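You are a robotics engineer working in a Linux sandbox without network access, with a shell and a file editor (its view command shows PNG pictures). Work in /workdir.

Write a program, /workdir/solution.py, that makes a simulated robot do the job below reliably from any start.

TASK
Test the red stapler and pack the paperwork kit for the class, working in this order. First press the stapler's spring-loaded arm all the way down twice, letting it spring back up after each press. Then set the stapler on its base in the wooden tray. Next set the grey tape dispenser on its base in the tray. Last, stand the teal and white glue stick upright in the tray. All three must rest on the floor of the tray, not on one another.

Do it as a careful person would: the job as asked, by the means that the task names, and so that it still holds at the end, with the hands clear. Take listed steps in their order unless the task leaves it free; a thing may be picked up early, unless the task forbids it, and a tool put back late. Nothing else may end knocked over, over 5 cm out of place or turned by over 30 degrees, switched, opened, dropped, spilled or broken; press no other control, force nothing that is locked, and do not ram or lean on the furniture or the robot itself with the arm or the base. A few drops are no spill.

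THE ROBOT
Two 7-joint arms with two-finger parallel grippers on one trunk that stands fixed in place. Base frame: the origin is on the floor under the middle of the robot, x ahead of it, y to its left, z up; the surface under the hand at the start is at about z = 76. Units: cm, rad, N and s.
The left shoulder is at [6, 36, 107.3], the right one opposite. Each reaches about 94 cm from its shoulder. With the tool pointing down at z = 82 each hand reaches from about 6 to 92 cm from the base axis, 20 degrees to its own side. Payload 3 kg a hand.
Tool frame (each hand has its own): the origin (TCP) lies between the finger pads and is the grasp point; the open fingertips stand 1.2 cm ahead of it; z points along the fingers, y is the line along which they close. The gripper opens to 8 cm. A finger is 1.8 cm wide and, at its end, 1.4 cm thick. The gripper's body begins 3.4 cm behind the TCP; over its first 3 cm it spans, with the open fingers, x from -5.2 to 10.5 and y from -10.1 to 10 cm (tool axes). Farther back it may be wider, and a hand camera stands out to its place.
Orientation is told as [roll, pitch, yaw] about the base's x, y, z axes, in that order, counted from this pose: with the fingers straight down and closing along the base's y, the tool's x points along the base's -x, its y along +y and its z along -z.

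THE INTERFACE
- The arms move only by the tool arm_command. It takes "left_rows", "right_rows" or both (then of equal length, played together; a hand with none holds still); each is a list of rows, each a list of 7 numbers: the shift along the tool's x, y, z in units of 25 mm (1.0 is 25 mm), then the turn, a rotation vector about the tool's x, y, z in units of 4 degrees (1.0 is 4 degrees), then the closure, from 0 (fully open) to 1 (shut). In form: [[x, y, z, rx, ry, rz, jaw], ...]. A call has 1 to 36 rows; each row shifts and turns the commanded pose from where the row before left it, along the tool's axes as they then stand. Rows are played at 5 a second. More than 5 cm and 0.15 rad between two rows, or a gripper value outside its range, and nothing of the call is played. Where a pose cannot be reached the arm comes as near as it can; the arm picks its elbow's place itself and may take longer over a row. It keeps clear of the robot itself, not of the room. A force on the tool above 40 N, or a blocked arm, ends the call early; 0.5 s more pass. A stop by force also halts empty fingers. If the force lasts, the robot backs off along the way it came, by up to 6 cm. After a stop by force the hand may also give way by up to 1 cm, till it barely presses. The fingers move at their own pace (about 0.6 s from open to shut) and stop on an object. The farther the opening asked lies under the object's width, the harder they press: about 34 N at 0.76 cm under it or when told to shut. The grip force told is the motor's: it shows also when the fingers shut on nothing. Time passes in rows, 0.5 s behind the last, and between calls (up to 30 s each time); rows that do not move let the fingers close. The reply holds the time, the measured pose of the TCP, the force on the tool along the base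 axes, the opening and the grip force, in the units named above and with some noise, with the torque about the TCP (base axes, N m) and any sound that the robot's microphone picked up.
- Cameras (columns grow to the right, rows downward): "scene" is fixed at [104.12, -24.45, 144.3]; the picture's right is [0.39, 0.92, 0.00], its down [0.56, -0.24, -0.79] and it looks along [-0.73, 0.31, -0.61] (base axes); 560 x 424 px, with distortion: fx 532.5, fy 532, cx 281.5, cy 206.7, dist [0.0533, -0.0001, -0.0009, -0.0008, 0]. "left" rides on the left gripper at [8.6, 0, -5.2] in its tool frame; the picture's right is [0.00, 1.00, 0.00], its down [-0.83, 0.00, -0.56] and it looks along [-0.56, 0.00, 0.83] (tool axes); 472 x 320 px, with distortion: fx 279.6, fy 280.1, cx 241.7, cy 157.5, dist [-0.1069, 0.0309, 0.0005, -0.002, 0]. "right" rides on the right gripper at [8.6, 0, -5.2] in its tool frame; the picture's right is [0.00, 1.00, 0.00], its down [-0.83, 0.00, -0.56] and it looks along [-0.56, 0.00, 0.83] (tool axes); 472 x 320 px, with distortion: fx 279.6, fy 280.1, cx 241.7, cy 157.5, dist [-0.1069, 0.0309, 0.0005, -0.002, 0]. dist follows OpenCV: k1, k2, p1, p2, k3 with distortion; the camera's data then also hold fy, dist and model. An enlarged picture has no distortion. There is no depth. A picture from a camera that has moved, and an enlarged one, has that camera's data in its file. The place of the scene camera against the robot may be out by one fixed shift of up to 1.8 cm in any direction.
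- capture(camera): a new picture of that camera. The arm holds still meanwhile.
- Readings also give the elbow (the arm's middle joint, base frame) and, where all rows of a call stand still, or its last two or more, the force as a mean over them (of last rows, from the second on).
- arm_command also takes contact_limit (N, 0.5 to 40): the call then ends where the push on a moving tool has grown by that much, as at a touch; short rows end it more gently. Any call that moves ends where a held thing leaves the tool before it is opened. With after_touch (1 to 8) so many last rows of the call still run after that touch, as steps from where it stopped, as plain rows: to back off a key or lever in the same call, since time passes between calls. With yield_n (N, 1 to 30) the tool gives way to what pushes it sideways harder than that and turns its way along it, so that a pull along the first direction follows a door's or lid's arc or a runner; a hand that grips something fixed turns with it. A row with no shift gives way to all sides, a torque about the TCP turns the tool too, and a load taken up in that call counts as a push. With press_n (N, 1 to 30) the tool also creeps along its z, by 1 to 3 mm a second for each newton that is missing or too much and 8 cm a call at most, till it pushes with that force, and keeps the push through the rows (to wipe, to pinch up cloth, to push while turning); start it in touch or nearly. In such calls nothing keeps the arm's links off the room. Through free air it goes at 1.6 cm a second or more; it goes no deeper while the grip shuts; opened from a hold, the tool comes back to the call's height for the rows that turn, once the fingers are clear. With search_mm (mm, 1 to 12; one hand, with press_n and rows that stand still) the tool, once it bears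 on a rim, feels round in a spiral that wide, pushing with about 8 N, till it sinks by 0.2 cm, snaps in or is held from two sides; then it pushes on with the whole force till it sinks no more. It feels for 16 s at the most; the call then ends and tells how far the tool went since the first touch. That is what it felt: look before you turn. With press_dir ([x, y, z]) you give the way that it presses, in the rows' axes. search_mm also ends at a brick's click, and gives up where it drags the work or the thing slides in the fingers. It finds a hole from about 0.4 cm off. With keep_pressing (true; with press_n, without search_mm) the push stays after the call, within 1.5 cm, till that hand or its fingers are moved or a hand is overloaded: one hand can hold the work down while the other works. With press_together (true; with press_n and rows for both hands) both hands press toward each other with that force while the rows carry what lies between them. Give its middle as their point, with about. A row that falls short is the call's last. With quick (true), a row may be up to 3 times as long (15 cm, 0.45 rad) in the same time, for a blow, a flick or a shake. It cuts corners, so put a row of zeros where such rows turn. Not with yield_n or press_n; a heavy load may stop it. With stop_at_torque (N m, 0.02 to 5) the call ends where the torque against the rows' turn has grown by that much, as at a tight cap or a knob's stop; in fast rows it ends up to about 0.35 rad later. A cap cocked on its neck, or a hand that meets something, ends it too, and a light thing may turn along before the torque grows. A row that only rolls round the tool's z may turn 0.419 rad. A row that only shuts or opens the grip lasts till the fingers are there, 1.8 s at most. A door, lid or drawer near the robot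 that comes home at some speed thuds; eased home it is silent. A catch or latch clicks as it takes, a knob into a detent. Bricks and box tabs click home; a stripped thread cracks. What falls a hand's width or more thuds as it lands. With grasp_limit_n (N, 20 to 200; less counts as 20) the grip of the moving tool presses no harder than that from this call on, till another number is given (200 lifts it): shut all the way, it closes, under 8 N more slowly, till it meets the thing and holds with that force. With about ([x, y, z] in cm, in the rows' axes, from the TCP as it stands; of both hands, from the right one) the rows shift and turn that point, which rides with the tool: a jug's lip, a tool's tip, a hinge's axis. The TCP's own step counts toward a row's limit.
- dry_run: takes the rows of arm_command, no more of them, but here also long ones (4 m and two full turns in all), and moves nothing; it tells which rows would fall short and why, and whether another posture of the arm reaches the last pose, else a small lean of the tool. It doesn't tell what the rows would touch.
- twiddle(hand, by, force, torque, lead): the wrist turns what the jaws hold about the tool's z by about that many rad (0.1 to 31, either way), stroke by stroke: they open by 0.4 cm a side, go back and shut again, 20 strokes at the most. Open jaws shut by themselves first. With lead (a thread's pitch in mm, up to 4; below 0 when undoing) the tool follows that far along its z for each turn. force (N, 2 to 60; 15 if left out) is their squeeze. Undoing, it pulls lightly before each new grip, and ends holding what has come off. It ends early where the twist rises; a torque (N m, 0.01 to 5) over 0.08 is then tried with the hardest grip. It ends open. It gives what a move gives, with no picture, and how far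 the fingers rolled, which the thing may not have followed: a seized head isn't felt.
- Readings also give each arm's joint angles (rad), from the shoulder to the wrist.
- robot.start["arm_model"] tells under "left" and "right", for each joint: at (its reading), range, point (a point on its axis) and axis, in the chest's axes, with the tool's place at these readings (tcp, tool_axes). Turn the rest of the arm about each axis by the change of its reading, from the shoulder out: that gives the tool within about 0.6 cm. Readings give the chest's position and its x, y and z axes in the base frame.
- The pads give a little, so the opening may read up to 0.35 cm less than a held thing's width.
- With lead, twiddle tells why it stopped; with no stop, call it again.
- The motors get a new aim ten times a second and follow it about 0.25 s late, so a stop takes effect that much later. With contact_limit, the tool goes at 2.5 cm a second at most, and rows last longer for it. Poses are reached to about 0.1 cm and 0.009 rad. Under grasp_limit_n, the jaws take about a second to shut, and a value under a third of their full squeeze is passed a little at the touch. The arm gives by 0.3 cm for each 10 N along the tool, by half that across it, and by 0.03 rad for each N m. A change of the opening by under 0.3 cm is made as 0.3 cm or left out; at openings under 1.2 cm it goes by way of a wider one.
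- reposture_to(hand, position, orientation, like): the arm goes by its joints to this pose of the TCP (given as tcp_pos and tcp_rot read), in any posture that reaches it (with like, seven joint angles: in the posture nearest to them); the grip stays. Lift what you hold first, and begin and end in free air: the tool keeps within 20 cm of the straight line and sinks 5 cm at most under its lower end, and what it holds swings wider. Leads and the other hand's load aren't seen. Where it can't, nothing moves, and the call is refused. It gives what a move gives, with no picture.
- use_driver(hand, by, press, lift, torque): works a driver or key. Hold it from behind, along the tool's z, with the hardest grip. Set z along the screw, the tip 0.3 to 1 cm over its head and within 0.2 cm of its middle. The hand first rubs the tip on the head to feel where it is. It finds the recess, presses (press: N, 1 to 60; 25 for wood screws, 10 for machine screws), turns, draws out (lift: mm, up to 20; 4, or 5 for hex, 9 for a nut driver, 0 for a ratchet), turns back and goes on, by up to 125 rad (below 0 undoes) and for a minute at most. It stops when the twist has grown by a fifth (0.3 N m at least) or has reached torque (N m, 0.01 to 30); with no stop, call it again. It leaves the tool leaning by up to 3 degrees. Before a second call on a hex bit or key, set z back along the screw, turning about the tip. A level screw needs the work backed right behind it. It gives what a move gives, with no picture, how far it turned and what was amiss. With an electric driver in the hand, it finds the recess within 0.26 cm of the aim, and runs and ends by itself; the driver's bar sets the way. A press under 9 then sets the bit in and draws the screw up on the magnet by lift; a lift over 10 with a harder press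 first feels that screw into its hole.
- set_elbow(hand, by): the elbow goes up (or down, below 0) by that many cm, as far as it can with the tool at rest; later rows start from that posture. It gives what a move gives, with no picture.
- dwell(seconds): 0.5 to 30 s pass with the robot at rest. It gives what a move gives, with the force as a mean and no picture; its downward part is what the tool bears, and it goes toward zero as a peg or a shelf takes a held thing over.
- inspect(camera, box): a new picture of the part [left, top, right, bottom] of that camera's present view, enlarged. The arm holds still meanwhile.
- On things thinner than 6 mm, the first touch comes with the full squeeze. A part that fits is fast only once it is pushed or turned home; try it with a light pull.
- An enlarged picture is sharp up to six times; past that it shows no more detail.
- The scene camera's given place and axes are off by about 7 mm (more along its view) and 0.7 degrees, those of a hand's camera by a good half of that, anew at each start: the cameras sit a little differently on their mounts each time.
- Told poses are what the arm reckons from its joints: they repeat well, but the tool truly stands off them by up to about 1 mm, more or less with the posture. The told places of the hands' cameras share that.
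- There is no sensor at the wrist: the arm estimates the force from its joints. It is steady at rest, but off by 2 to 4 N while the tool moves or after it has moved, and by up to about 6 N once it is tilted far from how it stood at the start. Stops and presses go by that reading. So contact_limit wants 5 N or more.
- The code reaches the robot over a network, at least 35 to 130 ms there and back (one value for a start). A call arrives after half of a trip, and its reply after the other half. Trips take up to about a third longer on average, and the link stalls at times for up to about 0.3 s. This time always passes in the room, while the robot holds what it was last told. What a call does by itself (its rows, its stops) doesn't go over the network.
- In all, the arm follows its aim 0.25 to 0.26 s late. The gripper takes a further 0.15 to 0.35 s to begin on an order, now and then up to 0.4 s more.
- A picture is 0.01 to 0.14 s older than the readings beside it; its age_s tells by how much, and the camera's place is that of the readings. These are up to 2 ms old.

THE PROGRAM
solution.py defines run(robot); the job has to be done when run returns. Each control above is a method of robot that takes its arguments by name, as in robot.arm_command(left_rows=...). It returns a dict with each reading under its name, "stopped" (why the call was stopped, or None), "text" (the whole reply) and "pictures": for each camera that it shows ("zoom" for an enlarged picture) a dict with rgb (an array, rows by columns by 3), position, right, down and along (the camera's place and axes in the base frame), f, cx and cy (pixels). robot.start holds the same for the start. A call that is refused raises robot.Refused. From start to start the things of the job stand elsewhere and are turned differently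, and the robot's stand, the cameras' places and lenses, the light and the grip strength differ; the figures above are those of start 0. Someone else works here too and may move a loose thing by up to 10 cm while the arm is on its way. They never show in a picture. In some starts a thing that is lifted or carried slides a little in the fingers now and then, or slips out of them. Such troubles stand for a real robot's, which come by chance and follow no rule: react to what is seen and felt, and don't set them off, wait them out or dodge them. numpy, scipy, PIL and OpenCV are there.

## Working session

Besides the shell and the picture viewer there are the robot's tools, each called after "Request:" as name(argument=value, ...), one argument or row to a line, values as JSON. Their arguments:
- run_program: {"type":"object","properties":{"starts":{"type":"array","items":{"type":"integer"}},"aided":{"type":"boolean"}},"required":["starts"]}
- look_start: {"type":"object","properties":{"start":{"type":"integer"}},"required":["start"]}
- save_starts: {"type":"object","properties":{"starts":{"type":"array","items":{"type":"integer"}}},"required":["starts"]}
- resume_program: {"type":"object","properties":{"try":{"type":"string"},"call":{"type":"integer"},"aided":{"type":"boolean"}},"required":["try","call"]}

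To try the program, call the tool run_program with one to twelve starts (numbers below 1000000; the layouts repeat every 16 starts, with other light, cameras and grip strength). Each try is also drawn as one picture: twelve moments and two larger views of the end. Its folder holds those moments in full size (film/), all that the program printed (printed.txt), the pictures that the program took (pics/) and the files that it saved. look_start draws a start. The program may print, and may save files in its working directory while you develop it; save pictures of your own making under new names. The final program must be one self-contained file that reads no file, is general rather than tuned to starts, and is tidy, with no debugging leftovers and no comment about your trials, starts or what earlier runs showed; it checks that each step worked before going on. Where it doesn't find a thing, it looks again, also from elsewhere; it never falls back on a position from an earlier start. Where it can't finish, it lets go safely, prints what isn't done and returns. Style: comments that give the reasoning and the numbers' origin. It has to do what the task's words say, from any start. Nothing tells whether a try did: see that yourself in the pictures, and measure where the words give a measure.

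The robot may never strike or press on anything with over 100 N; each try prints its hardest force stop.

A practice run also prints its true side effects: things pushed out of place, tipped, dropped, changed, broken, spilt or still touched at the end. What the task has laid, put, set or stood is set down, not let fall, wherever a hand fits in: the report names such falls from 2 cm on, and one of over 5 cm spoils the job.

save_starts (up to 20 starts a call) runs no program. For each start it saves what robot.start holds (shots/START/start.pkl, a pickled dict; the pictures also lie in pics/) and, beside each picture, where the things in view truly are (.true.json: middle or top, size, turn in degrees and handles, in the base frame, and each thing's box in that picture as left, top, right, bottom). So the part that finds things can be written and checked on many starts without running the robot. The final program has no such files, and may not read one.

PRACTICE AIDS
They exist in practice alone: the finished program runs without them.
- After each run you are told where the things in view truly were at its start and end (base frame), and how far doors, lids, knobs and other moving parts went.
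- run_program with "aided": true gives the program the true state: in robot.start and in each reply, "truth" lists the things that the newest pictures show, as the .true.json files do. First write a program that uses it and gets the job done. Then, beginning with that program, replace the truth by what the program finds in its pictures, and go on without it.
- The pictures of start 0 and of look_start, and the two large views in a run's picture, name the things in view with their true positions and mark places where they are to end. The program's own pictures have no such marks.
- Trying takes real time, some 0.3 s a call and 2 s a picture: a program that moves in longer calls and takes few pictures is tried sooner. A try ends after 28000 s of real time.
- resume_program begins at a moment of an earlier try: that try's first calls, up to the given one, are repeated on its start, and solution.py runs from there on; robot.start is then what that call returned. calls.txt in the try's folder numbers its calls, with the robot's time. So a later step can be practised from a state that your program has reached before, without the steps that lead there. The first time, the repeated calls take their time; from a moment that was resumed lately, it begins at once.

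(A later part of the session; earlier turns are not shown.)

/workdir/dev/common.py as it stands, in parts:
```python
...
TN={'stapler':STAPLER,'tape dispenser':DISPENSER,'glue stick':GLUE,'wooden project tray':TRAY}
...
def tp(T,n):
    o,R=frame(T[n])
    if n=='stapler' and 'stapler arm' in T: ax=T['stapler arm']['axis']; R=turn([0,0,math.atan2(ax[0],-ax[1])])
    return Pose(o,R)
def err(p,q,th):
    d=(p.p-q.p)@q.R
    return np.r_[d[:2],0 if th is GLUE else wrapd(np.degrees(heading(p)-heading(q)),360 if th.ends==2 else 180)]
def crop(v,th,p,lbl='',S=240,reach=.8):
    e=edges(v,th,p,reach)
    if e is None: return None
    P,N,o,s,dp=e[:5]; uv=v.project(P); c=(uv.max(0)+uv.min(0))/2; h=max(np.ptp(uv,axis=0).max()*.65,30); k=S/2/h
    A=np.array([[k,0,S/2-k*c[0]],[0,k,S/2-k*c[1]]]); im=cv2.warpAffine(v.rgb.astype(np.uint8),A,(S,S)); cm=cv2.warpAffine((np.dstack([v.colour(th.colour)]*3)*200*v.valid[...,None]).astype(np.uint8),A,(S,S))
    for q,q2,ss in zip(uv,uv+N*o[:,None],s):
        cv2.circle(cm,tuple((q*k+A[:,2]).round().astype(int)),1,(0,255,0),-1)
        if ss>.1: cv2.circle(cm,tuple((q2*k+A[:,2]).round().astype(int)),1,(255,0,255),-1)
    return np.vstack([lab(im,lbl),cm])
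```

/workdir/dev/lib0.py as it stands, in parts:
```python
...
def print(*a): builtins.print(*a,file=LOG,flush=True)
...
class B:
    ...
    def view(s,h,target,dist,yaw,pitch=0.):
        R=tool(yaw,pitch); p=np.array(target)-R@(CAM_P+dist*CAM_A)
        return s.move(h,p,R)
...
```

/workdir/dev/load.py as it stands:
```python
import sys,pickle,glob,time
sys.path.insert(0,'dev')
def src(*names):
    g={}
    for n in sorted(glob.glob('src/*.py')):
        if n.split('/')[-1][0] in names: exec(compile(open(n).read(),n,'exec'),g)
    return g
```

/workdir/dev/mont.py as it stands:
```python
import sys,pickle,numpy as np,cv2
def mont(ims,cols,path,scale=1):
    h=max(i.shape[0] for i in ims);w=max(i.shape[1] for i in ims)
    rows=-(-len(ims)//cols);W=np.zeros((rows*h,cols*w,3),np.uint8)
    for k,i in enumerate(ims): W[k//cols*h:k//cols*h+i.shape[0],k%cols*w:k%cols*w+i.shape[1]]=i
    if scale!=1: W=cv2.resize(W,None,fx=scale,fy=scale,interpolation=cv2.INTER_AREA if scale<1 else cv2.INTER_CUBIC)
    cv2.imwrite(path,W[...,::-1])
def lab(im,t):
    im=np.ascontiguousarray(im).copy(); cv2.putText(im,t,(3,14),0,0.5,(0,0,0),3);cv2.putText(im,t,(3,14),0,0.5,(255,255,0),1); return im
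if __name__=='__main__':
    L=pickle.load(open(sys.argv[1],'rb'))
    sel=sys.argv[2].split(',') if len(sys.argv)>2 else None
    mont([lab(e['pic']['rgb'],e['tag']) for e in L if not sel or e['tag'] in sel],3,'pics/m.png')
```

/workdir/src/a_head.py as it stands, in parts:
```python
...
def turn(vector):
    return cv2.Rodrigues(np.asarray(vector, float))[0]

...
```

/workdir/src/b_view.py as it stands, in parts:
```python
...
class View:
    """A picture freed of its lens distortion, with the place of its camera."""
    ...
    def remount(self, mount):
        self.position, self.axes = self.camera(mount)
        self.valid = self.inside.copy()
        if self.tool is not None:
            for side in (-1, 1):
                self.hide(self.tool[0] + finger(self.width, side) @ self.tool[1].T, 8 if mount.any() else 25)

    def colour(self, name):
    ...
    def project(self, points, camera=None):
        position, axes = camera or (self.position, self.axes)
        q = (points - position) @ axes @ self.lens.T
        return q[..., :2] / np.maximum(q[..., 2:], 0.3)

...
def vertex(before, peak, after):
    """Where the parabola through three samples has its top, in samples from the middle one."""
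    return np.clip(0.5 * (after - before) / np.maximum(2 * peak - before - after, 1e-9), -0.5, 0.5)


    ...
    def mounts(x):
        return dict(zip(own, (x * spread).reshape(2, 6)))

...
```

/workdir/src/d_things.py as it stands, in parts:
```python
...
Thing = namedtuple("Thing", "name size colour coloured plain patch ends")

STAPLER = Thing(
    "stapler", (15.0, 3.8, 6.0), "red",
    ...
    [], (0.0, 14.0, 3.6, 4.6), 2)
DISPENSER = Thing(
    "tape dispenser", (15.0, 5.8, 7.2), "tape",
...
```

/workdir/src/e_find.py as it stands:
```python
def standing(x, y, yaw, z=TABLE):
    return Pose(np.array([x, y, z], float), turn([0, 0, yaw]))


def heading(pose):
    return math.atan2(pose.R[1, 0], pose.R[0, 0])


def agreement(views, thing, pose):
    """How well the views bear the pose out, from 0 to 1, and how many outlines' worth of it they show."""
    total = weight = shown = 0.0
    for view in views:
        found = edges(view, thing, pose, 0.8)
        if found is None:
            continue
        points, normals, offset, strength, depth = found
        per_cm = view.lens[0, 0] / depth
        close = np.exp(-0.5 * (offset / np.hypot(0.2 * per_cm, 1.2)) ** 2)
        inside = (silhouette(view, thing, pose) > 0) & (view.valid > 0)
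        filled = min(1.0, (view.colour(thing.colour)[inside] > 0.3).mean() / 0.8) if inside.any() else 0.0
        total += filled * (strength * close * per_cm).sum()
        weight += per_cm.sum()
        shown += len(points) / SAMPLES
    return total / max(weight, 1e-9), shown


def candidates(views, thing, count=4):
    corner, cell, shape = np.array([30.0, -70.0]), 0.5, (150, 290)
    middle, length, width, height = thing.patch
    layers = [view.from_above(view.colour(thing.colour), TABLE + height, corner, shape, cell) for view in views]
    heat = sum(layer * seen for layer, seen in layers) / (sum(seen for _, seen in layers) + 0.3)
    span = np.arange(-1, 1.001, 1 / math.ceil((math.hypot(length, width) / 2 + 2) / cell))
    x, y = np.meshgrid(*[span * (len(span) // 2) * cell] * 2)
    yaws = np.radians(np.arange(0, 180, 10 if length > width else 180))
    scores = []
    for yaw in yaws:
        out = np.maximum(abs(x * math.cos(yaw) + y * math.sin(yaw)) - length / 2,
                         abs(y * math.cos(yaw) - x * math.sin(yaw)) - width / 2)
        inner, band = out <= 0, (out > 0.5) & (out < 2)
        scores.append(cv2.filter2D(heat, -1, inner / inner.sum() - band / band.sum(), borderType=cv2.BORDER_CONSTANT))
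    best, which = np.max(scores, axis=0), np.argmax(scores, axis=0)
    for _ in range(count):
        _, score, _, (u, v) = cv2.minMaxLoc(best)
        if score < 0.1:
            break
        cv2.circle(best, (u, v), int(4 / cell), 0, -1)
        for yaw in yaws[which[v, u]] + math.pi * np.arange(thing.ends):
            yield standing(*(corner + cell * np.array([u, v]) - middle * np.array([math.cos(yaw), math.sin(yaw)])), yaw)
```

View /workdir/pics/m.png

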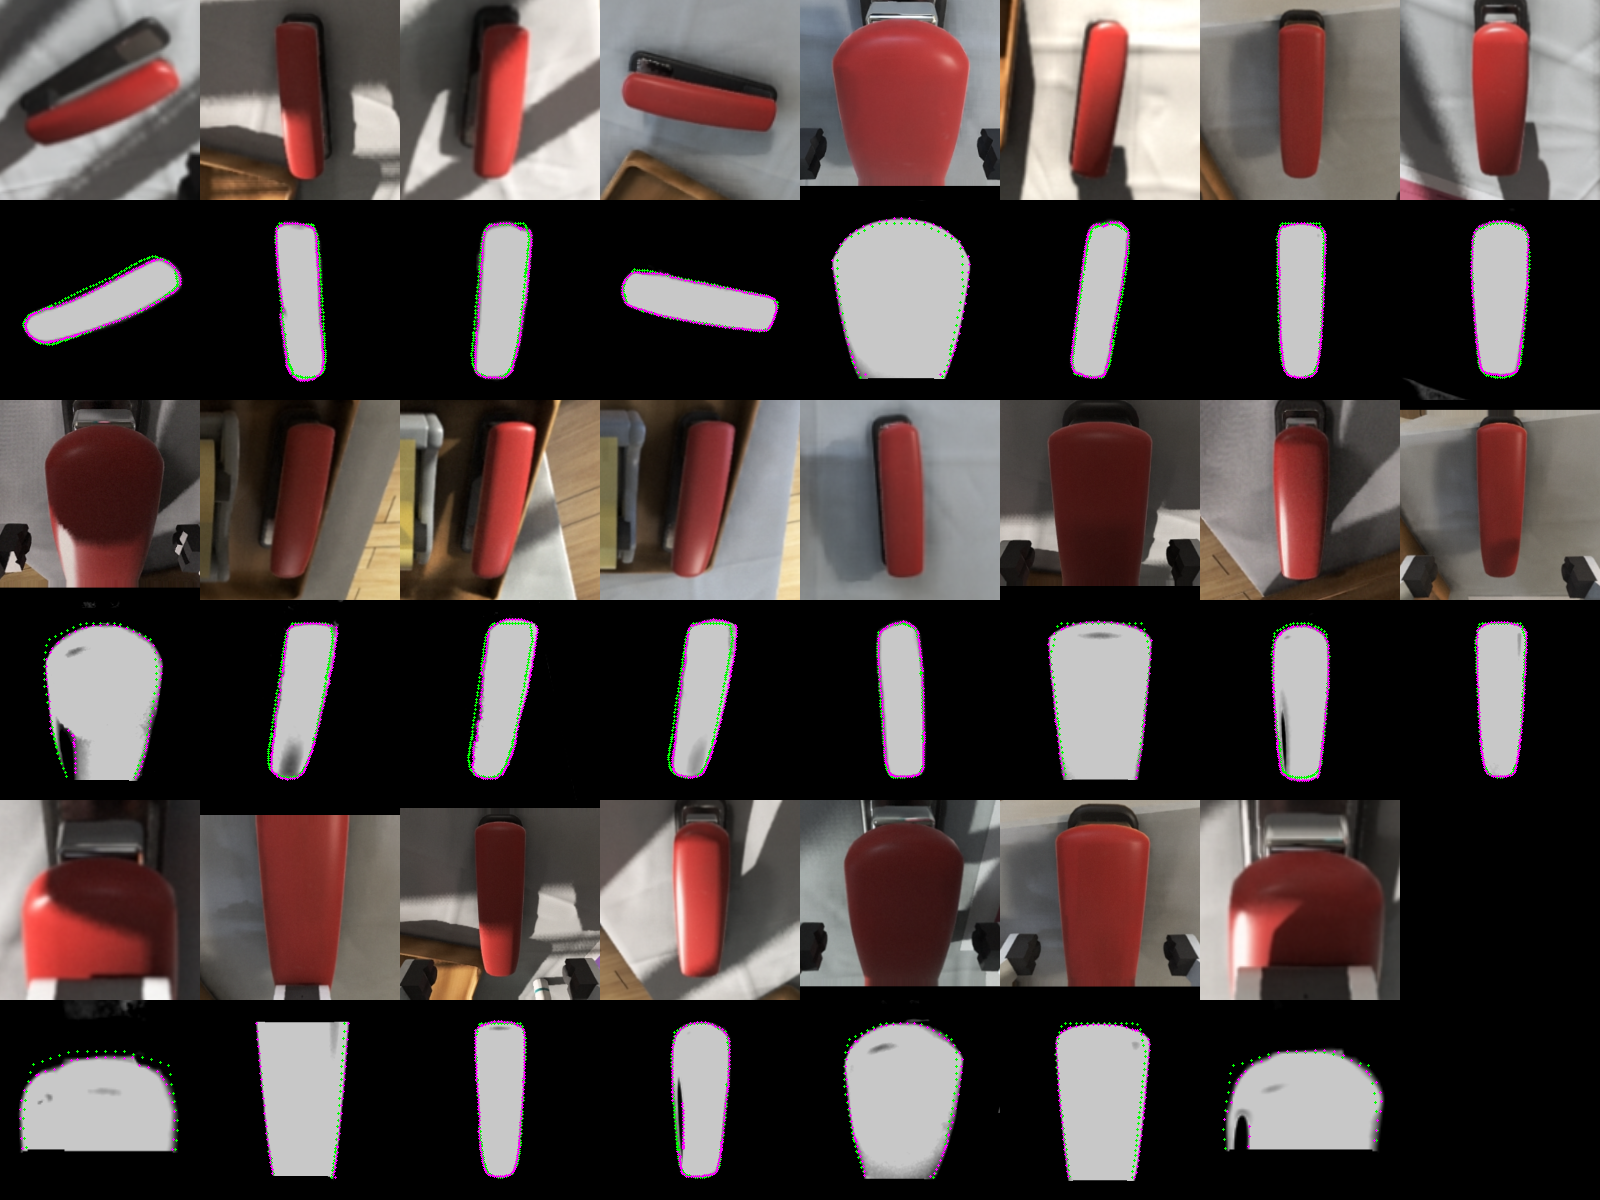

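```bash
cd /workdir && python3 - <<'E'
s=open('src/d_things.py').read()
old=s[s.index('STAPLER = Thing('):s.index('DISPENSER = Thing(')]
new='''COVER = [[[x, side * across * half, low + up * (high - low)]
          for across, up in ((1, 0), (1, 0.35), (0.85, 0.7), (0.5, 0.93), (0, 1)) for side in (-1, 1)]
         for x, half, low, high in ((-6.8, 0.55, 4.4, 5.0), (-6.2, 1.55, 4.2, 5.9), (-5.0, 1.8, 4.2, 6.1),
                                    (-2.5, 1.8, 4.1, 6.15), (0.5, 1.8, 3.7, 5.75), (3.5, 1.8, 3.3, 5.2),
                                    (6.2, 1.75, 2.8, 4.6), (7.15, 1.4, 2.9, 3.95))]
STAPLER = Thing("stapler", (15.0, 3.8, 6.0), "red", [np.vstack(COVER[:4]), np.vstack(COVER[3:])], [],
                (0.0, 14.0, 3.6, 4.6), 2)
'''
open('src/d_things.py','w').write(s.replace(old,new))
E
cat > src/c_fit.py <<'E'
Pose = namedtuple("Pose", "p R")
Edges = namedtuple("Edges", "points normals pull gap strength spill pixel")
SPACING = 0.4


def apply(pose, points):
    return pose.p + np.asarray(points, float) @ pose.R.T


def hull(view, points):
    """The corners of a convex part's outline in a view, as 3-D points in order."""
    return points[cv2.convexHull(view.project(points).astype(np.float32), returnPoints=False)[:, 0]]


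def silhouette(view, thing, pose):
    """The pixels in which the thing's telltale colour should show: its parts painted from far to near."""
    mask = np.zeros(view.valid.shape, np.uint8)
    parts = [(apply(pose, part), 1) for part in thing.coloured] + [(apply(pose, part), 0) for part in thing.plain]
    for points, value in sorted(parts, key=lambda part: -np.linalg.norm(part[0].mean(0) - view.position)):
        corners = np.clip(view.project(hull(view, points)), -5000, 5000)
        cv2.fillConvexPoly(mask, (corners * 16).round().astype(np.int32), value, cv2.LINE_8, 4)
    return mask


def sample(image, pixels):
    pixels = pixels.astype(np.float32)
    return cv2.remap(image, pixels[..., 0], pixels[..., 1], cv2.INTER_LINEAR)


def outline(view, thing, pose):
    """Points along the visible outline of the coloured parts, and the outward normal of each in the picture."""
    points, normals = [], []
    for part in thing.coloured:
        corners = hull(view, apply(pose, part))
        sides = np.roll(corners, -1, 0) - corners
        pixels = view.project(corners)
        step = np.roll(pixels, -1, 0) - pixels
        length = np.linalg.norm(sides, axis=1) + 1e-9
        ends = np.cumsum(length)
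        at = np.arange(0, ends[-1], SPACING)
        k = np.searchsorted(ends, at)
        points.append(corners[k] + sides[k] * (1 - (ends[k] - at) / length[k])[:, None])
        normals.append(np.c_[step[k, 1], -step[k, 0]] / (np.linalg.norm(step[k], axis=1, keepdims=True) + 1e-9))
    points, normals = np.vstack(points), np.vstack(normals)
    across = view.project(points)[:, None] + normals[:, None] * np.array([-2.0, 2.0])[:, None]
    shown = sample(silhouette(view, thing, pose), across)
    keep = (shown[:, 0] > 0) & (shown[:, 1] == 0) & (sample(view.valid, across).min(1) > 0)
    return points[keep], normals[keep]


def edges(view, thing, pose, reach):
    """For each outline point, where within `reach` cm along its normal the colour ends, and how sharply."""
    points, normals = outline(view, thing, pose)
    if not len(points):
        return None
    pixel = np.maximum((points - view.position) @ view.axes[:, 2], 1.0) / view.lens[0, 0]
    step = np.maximum(reach / pixel / 8, 0.6)
    at = view.project(points)
    line = at[:, None] + (normals * step[:, None])[:, None] * np.arange(-12, 13)[:, None]
    value, valid = sample(view.colour(thing.colour), line), sample(view.valid, line)
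    windows = np.lib.stride_tricks.sliding_window_view
    usable = windows(valid, 7, axis=1).min(2)
    drop = windows(value, 7, axis=1) @ np.array([0.2, 0.4, 0.4, 0.0, -0.4, -0.4, -0.2]) * usable
    k = 1 + np.argmax(drop[:, 1:-1] * (1 - 0.4 * np.linspace(-1, 1, 17) ** 2), axis=1)
    rows = np.arange(len(k))
    gap = (k - 9 + vertex(drop[rows, k - 1], drop[rows, k], drop[rows, k + 1])) * step * pixel
    strength = np.clip((drop[rows, k] - 0.15) / 0.4, 0, 1)
    lean = ((at - view.lens[:2, 2]) / view.lens[0, 0] * normals).sum(1)
    pull = np.c_[normals, -lean] @ view.axes.T
    found = Edges(points, normals, pull, gap, strength, (value * valid)[:, -6:].mean(1), pixel)
    return Edges(*(column[usable[:, 9] > 0] for column in found))


def all_edges(views, thing, pose, reach):
    found = [each for each in (edges(view, thing, pose, reach) for view in views) if each and len(each.gap)]
    return Edges(*map(np.concatenate, zip(*found))) if found else None


def fit(views, thing, pose, freedom, reaches=(1.5, 1.5, 0.8, 0.8, 0.4, 0.4)):
    """The pose, near the given one, whose outline lies on the colour's edges in all the views."""
    freedom, moved = np.asarray(freedom, float), np.zeros(len(freedom))
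    for reach in reaches:
        found = all_edges(views, thing, pose, reach)
        if found is None:
            break
        rows = np.c_[found.pull, np.cross(found.points - pose.p, found.pull)] @ freedom.T
        noise = np.hypot(0.1, 1.5 * found.pixel)
        x = np.zeros(len(freedom))
        for soften in (3.0, 1.5, 1.0):
            miss = (found.gap - rows @ x) / (np.maximum(noise, reach / 4) * soften)
            weight = found.strength / (3 * noise * (1 + miss ** 2)) ** 2
            x = np.linalg.solve(rows.T @ (rows * weight[:, None]) + np.eye(len(x)), rows.T @ (found.gap * weight) - moved)
        moved += x
        pose = Pose(pose.p + x @ freedom[:, :3], turn(x @ freedom[:, 3:]) @ pose.R)
    return pose


def agreement(views, thing, pose):
    """How well the views bear the pose out, from 0 to 1, and how many outlines' worth of it they show."""
    found = all_edges(views, thing, pose, 0.8)
    if found is None:
        return 0.0, 0.0
    value = found.strength * np.exp(-0.5 * (found.gap / np.hypot(0.2, 1.8 * found.pixel)) ** 2) - found.spill
    weight = 1 / np.maximum(found.pixel, 0.05)
    local = found.pull @ standing(0, 0, heading(pose)).R
    side = np.round(np.arctan2(local[:, 1], local[:, 0]) / (math.pi / 2)) % 4
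    sides = [np.average(value[side == k], weights=weight[side == k]) for k in range(4) if (side == k).sum() >= 4]
    inside = np.concatenate([view.colour(thing.colour)[(silhouette(view, thing, pose) & view.valid) > 0] for view in views])
    filled = min(1.0, np.mean(inside > 0.3) / 0.8)
    score = filled * min(np.average(value, weights=weight), np.mean(sides or [0.0]))
    return score, len(value) * SPACING / (2 * sum(thing.patch[1:3]))
E
python3 - <<'E'
s=open('/workdir/src/e_find.py').read()
s=s[:s.index('def agreement')]+'SLIDING = np.diag([2.0, 2.0, 0, 0, 0, 0.3])[[0, 1, 5]]\n\n\n'+s[s.index('def candidates'):]
open('/workdir/src/e_find.py','w').write(s)
s=open('/workdir/dev/common.py').read()
s=s.replace("P,N,o,s,dp=e[:5]; uv","if not len(e.gap): return None\n    P,N,o,s=e.points,e.normals,e.gap/e.pixel,e.strength; uv")
open('/workdir/dev/common.py','w').write(s)
E
cat > dev/t5.py <<'E'
from common import *
M=pickle.load(open('dev/mounts.pkl','rb'))
for d in M:
    L=pickle.load(open(d+'/log.pkl','rb'))
    V=[View(e['pic'],e['hand'],e['pose'],8.0) for e in L if e['tag'][:2]=='sv']
    for v in V: v.remount(M[d][v.hand])
    T=L[5]['truth']; line=[]
    for n,th in TN.items():
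        out=[]
        for c in candidates(V,th):
            p=fit(V,th,c,SLIDING); out.append((*agreement(V,th,p),err(p,tp(T,n),th)))
        out.sort(key=lambda o:-o[0]); g=out[0]
        b=[o for o in out if np.abs(o[2][:2]).max()>1 and abs(o[2][2])<160 or 20<abs(o[2][2])<160]; r=[o for o in out if abs(o[2][2])>=160]
        line.append('%s %.2f(%.1f) e%.1f,%.0f x%.2f r%.2f'%(n[0],g[0],g[1],np.linalg.norm(g[2][:2]),g[2][2],b[0][0] if b else 0,r[0][0] if r else 0))
    print(d[-7:],' | '.join(line))
R={}
for d in M:
    for e in pickle.load(open(d+'/log.pkl','rb')):
        t=e['tag'].split('_')
        if t[0] in('hover','near','at','prepress','placed') and not(d[-2:]=='12' and t[0]=='prepress'):
            n=t[1] if len(t)>1 else 'stapler'; th=TN[n]
            v=View(e['pic'],e['hand'],e['pose'],8.0 if t[0]!='prepress' else 0); v.remount(M[d][v.hand]); q=tp(e['truth'],n)
            p=fit([v],th,Pose(q.p+[.4,-.3,0],turn([0,0,.05])@q.R),SLIDING); r=fit([v],th,Pose(q.p,turn([0,0,np.pi])@q.R),SLIDING)
            neg=[fit([v],th,Pose(apply(q,[s,0,0]),q.R),SLIDING) for s in(-4,-2.5,2.5,4)]
            neg=max([agreement([v],th,x)[0] for x in neg if np.linalg.norm(x.p-q.p)>1]+[0])
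            a=agreement([v],th,p); R.setdefault((n,t[0]),[]).append([a[0],a[0]-agreement([v],th,r)[0],neg,a[1],*np.abs(err(p,q,th))])
for k in sorted(R): a=np.array(R[k]); print(k,'min',a.min(0)[:4],'med',np.median(a,0)[:4],'max neg/err',a.max(0)[[2,4,5,6]])
E
time python3 dev/t5.py
```

```text
start10 s 0.83(1.8) e0.3,1 x0.16 r0.58 | t 0.79(4.0) e0.1,-1 x0.15 r0.43 | g 0.87(8.7) e0.1,0 x0.03 r0.00 | w 0.93(4.0) e0.1,-0 x0.14 r0.00
start11 s 0.92(3.2) e0.0,0 x0.39 r0.50 | t 0.62(4.0) e0.2,-1 x0.12 r0.24 | g 0.95(6.2) e0.1,0 x0.27 r0.00 | w 0.82(4.4) e0.0,0 x-0.37 r0.00
start12 s 0.89(3.3) e0.2,0 x0.23 r0.53 | t 0.73(3.5) e0.1,-0 x-0.01 r0.26 | g 0.54(7.4) e0.1,0 x0.03 r0.00 | w 0.80(4.5) e0.1,1 x0.11 r0.00
start15 s 0.88(3.6) e0.1,-0 x0.26 r0.55 | t 0.68(3.6) e0.2,0 x0.10 r0.32 | g 0.87(5.7) e0.1,0 x0.03 r0.00 | w 0.92(4.8) e0.2,0 x0.13 r0.00
start16 s 0.89(3.4) e0.2,-1 x0.32 r0.55 | t 0.78(3.6) e0.2,0 x0.11 r0.40 | g 0.97(7.4) e0.2,0 x0.03 r0.00 | w 0.59(4.4) e0.1,0 x0.01 r0.00
start17 s 0.93(3.2) e0.1,-0 x0.21 r0.51 | t 0.77(3.6) e0.2,-1 x0.15 r0.54 | g 0.96(6.7) e0.1,0 x0.15 r0.00 | w 0.86(4.7) e0.0,0 x0.10 r0.00
start19 s 0.86(3.7) e0.2,-0 x0.12 r0.55 | t 0.80(3.7) e0.2,-1 x0.07 r0.45 | g 0.69(7.8) e0.1,0 x0.03 r0.00 | w 0.59(4.6) e0.1,-1 x0.19 r0.00
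start20 s 0.92(3.4) e0.1,0 x0.36 r0.53 | t 0.72(3.8) e0.2,1 x0.09 r0.45 | g 0.92(5.8) e0.2,0 x0.01 r0.00 | w 0.40(4.6) e0.2,-1 x-0.34 r0.00
_start7 s 0.90(3.3) e0.3,0 x0.21 r0.49 | t 0.61(1.1) e0.5,1 x0.13 r0.24 | g 0.88(5.7) e0.2,0 x0.53 r0.00 | w 0.77(4.8) e0.1,1 x0.17 r0.00
_start9 s 0.92(3.4) e0.1,-1 x0.24 r0.54 | t 0.79(2.9) e0.2,-0 x0.01 r0.17 | g 0.85(5.6) e0.1,0 x0.00 r0.00 | w 0.95(4.8) e0.1,0 x0.20 r0.00
('glue stick', 'at') min [ 0.92 -0.02  0.    0.75] med [0.97 0.   0.   0.92] max neg/err [0.17 0.11 0.13 0.  ]
('glue stick', 'hover') min [ 0.9  -0.    0.    1.54] med [ 0.96 -0.    0.    1.54] max neg/err [0.12 0.1  0.13 0.  ]
('glue stick', 'near') min [ 0.9  -0.01  0.    1.54] med [ 0.95 -0.    0.    1.54] max neg/err [0.06 0.12 0.16 0.  ]
('glue stick', 'placed') min [ 0.93 -0.01  0.    1.54] med [ 0.97 -0.    0.    1.54] max neg/err [0.16 0.22 0.11 0.  ]
('stapler', 'at') min [0.78 0.14 0.   0.47] med [0.93 0.54 0.   0.55] max neg/err [0.79 0.16 0.28 3.59]
('stapler', 'hover') min [0.83 0.31 0.   1.07] med [0.97 0.37 0.19 1.09] max neg/err [0.4  0.3  0.2  1.24]
('stapler', 'near') min [0.83 0.38 0.   1.06] med [0.95 0.46 0.   1.18] max neg/err [0.16 0.27 0.16 0.61]
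('stapler', 'placed') min [0.91 0.29 0.   1.08] med [0.95 0.34 0.23 1.09] max neg/err [0.38 0.18 0.18 0.75]
('stapler', 'prepress') min [0.84 0.06 0.05 0.24] med [0.95 0.15 0.12 0.24] max neg/err [0.97 0.83 0.26 3.21]
('tape dispenser', 'at') min [ 0.56 -0.2   0.    0.39] med [0.95 0.21 0.51 0.43] max neg/err [0.9  0.35 0.27 2.26]
('tape dispenser', 'hover') min [0.69 0.08 0.07 1.17] med [0.84 0.21 0.17 1.35] max neg/err [0.51 0.42 0.15 0.89]
('tape dispenser', 'near') min [0.57 0.02 0.09 1.01] med [0.88 0.11 0.16 1.31] max neg/err [0.3  0.41 0.11 0.92]
('tape dispenser', 'placed') min [0.77 0.04 0.08 0.99] med [0.84 0.21 0.24 1.35] max neg/err [0.45 0.49 0.07 0.7 ]
real	0m21.507s
user	0m21.595s
sys	0m0.292s
```

```bash
cd /workdir && cat > dev/t6.py <<'E'
from common import *
M=pickle.load(open('dev/mounts.pkl','rb'))
ims=[]
for d,n in (('runs/006_start20','wooden project tray'),('runs/006_start16','wooden project tray'),('runs/006_start19','wooden project tray')):
    L=pickle.load(open(d+'/log.pkl','rb'))
    V=[View(e['pic'],e['hand'],e['pose'],8.0) for e in L if e['tag'][:2]=='sv']
    for v in V: v.remount(M[d][v.hand])
    T=L[5]['truth']; th=TN[n]; p=fit(V,th,tp(T,n),SLIDING)
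    ims+=[c for c in (crop(v,th,p,'%.2f'%agreement([v],th,p)[0],250) for v in V) if c is not None]
mont(ims,6,'pics/m.png')
E
python3 dev/t6.py
```

```text
(no output)
```

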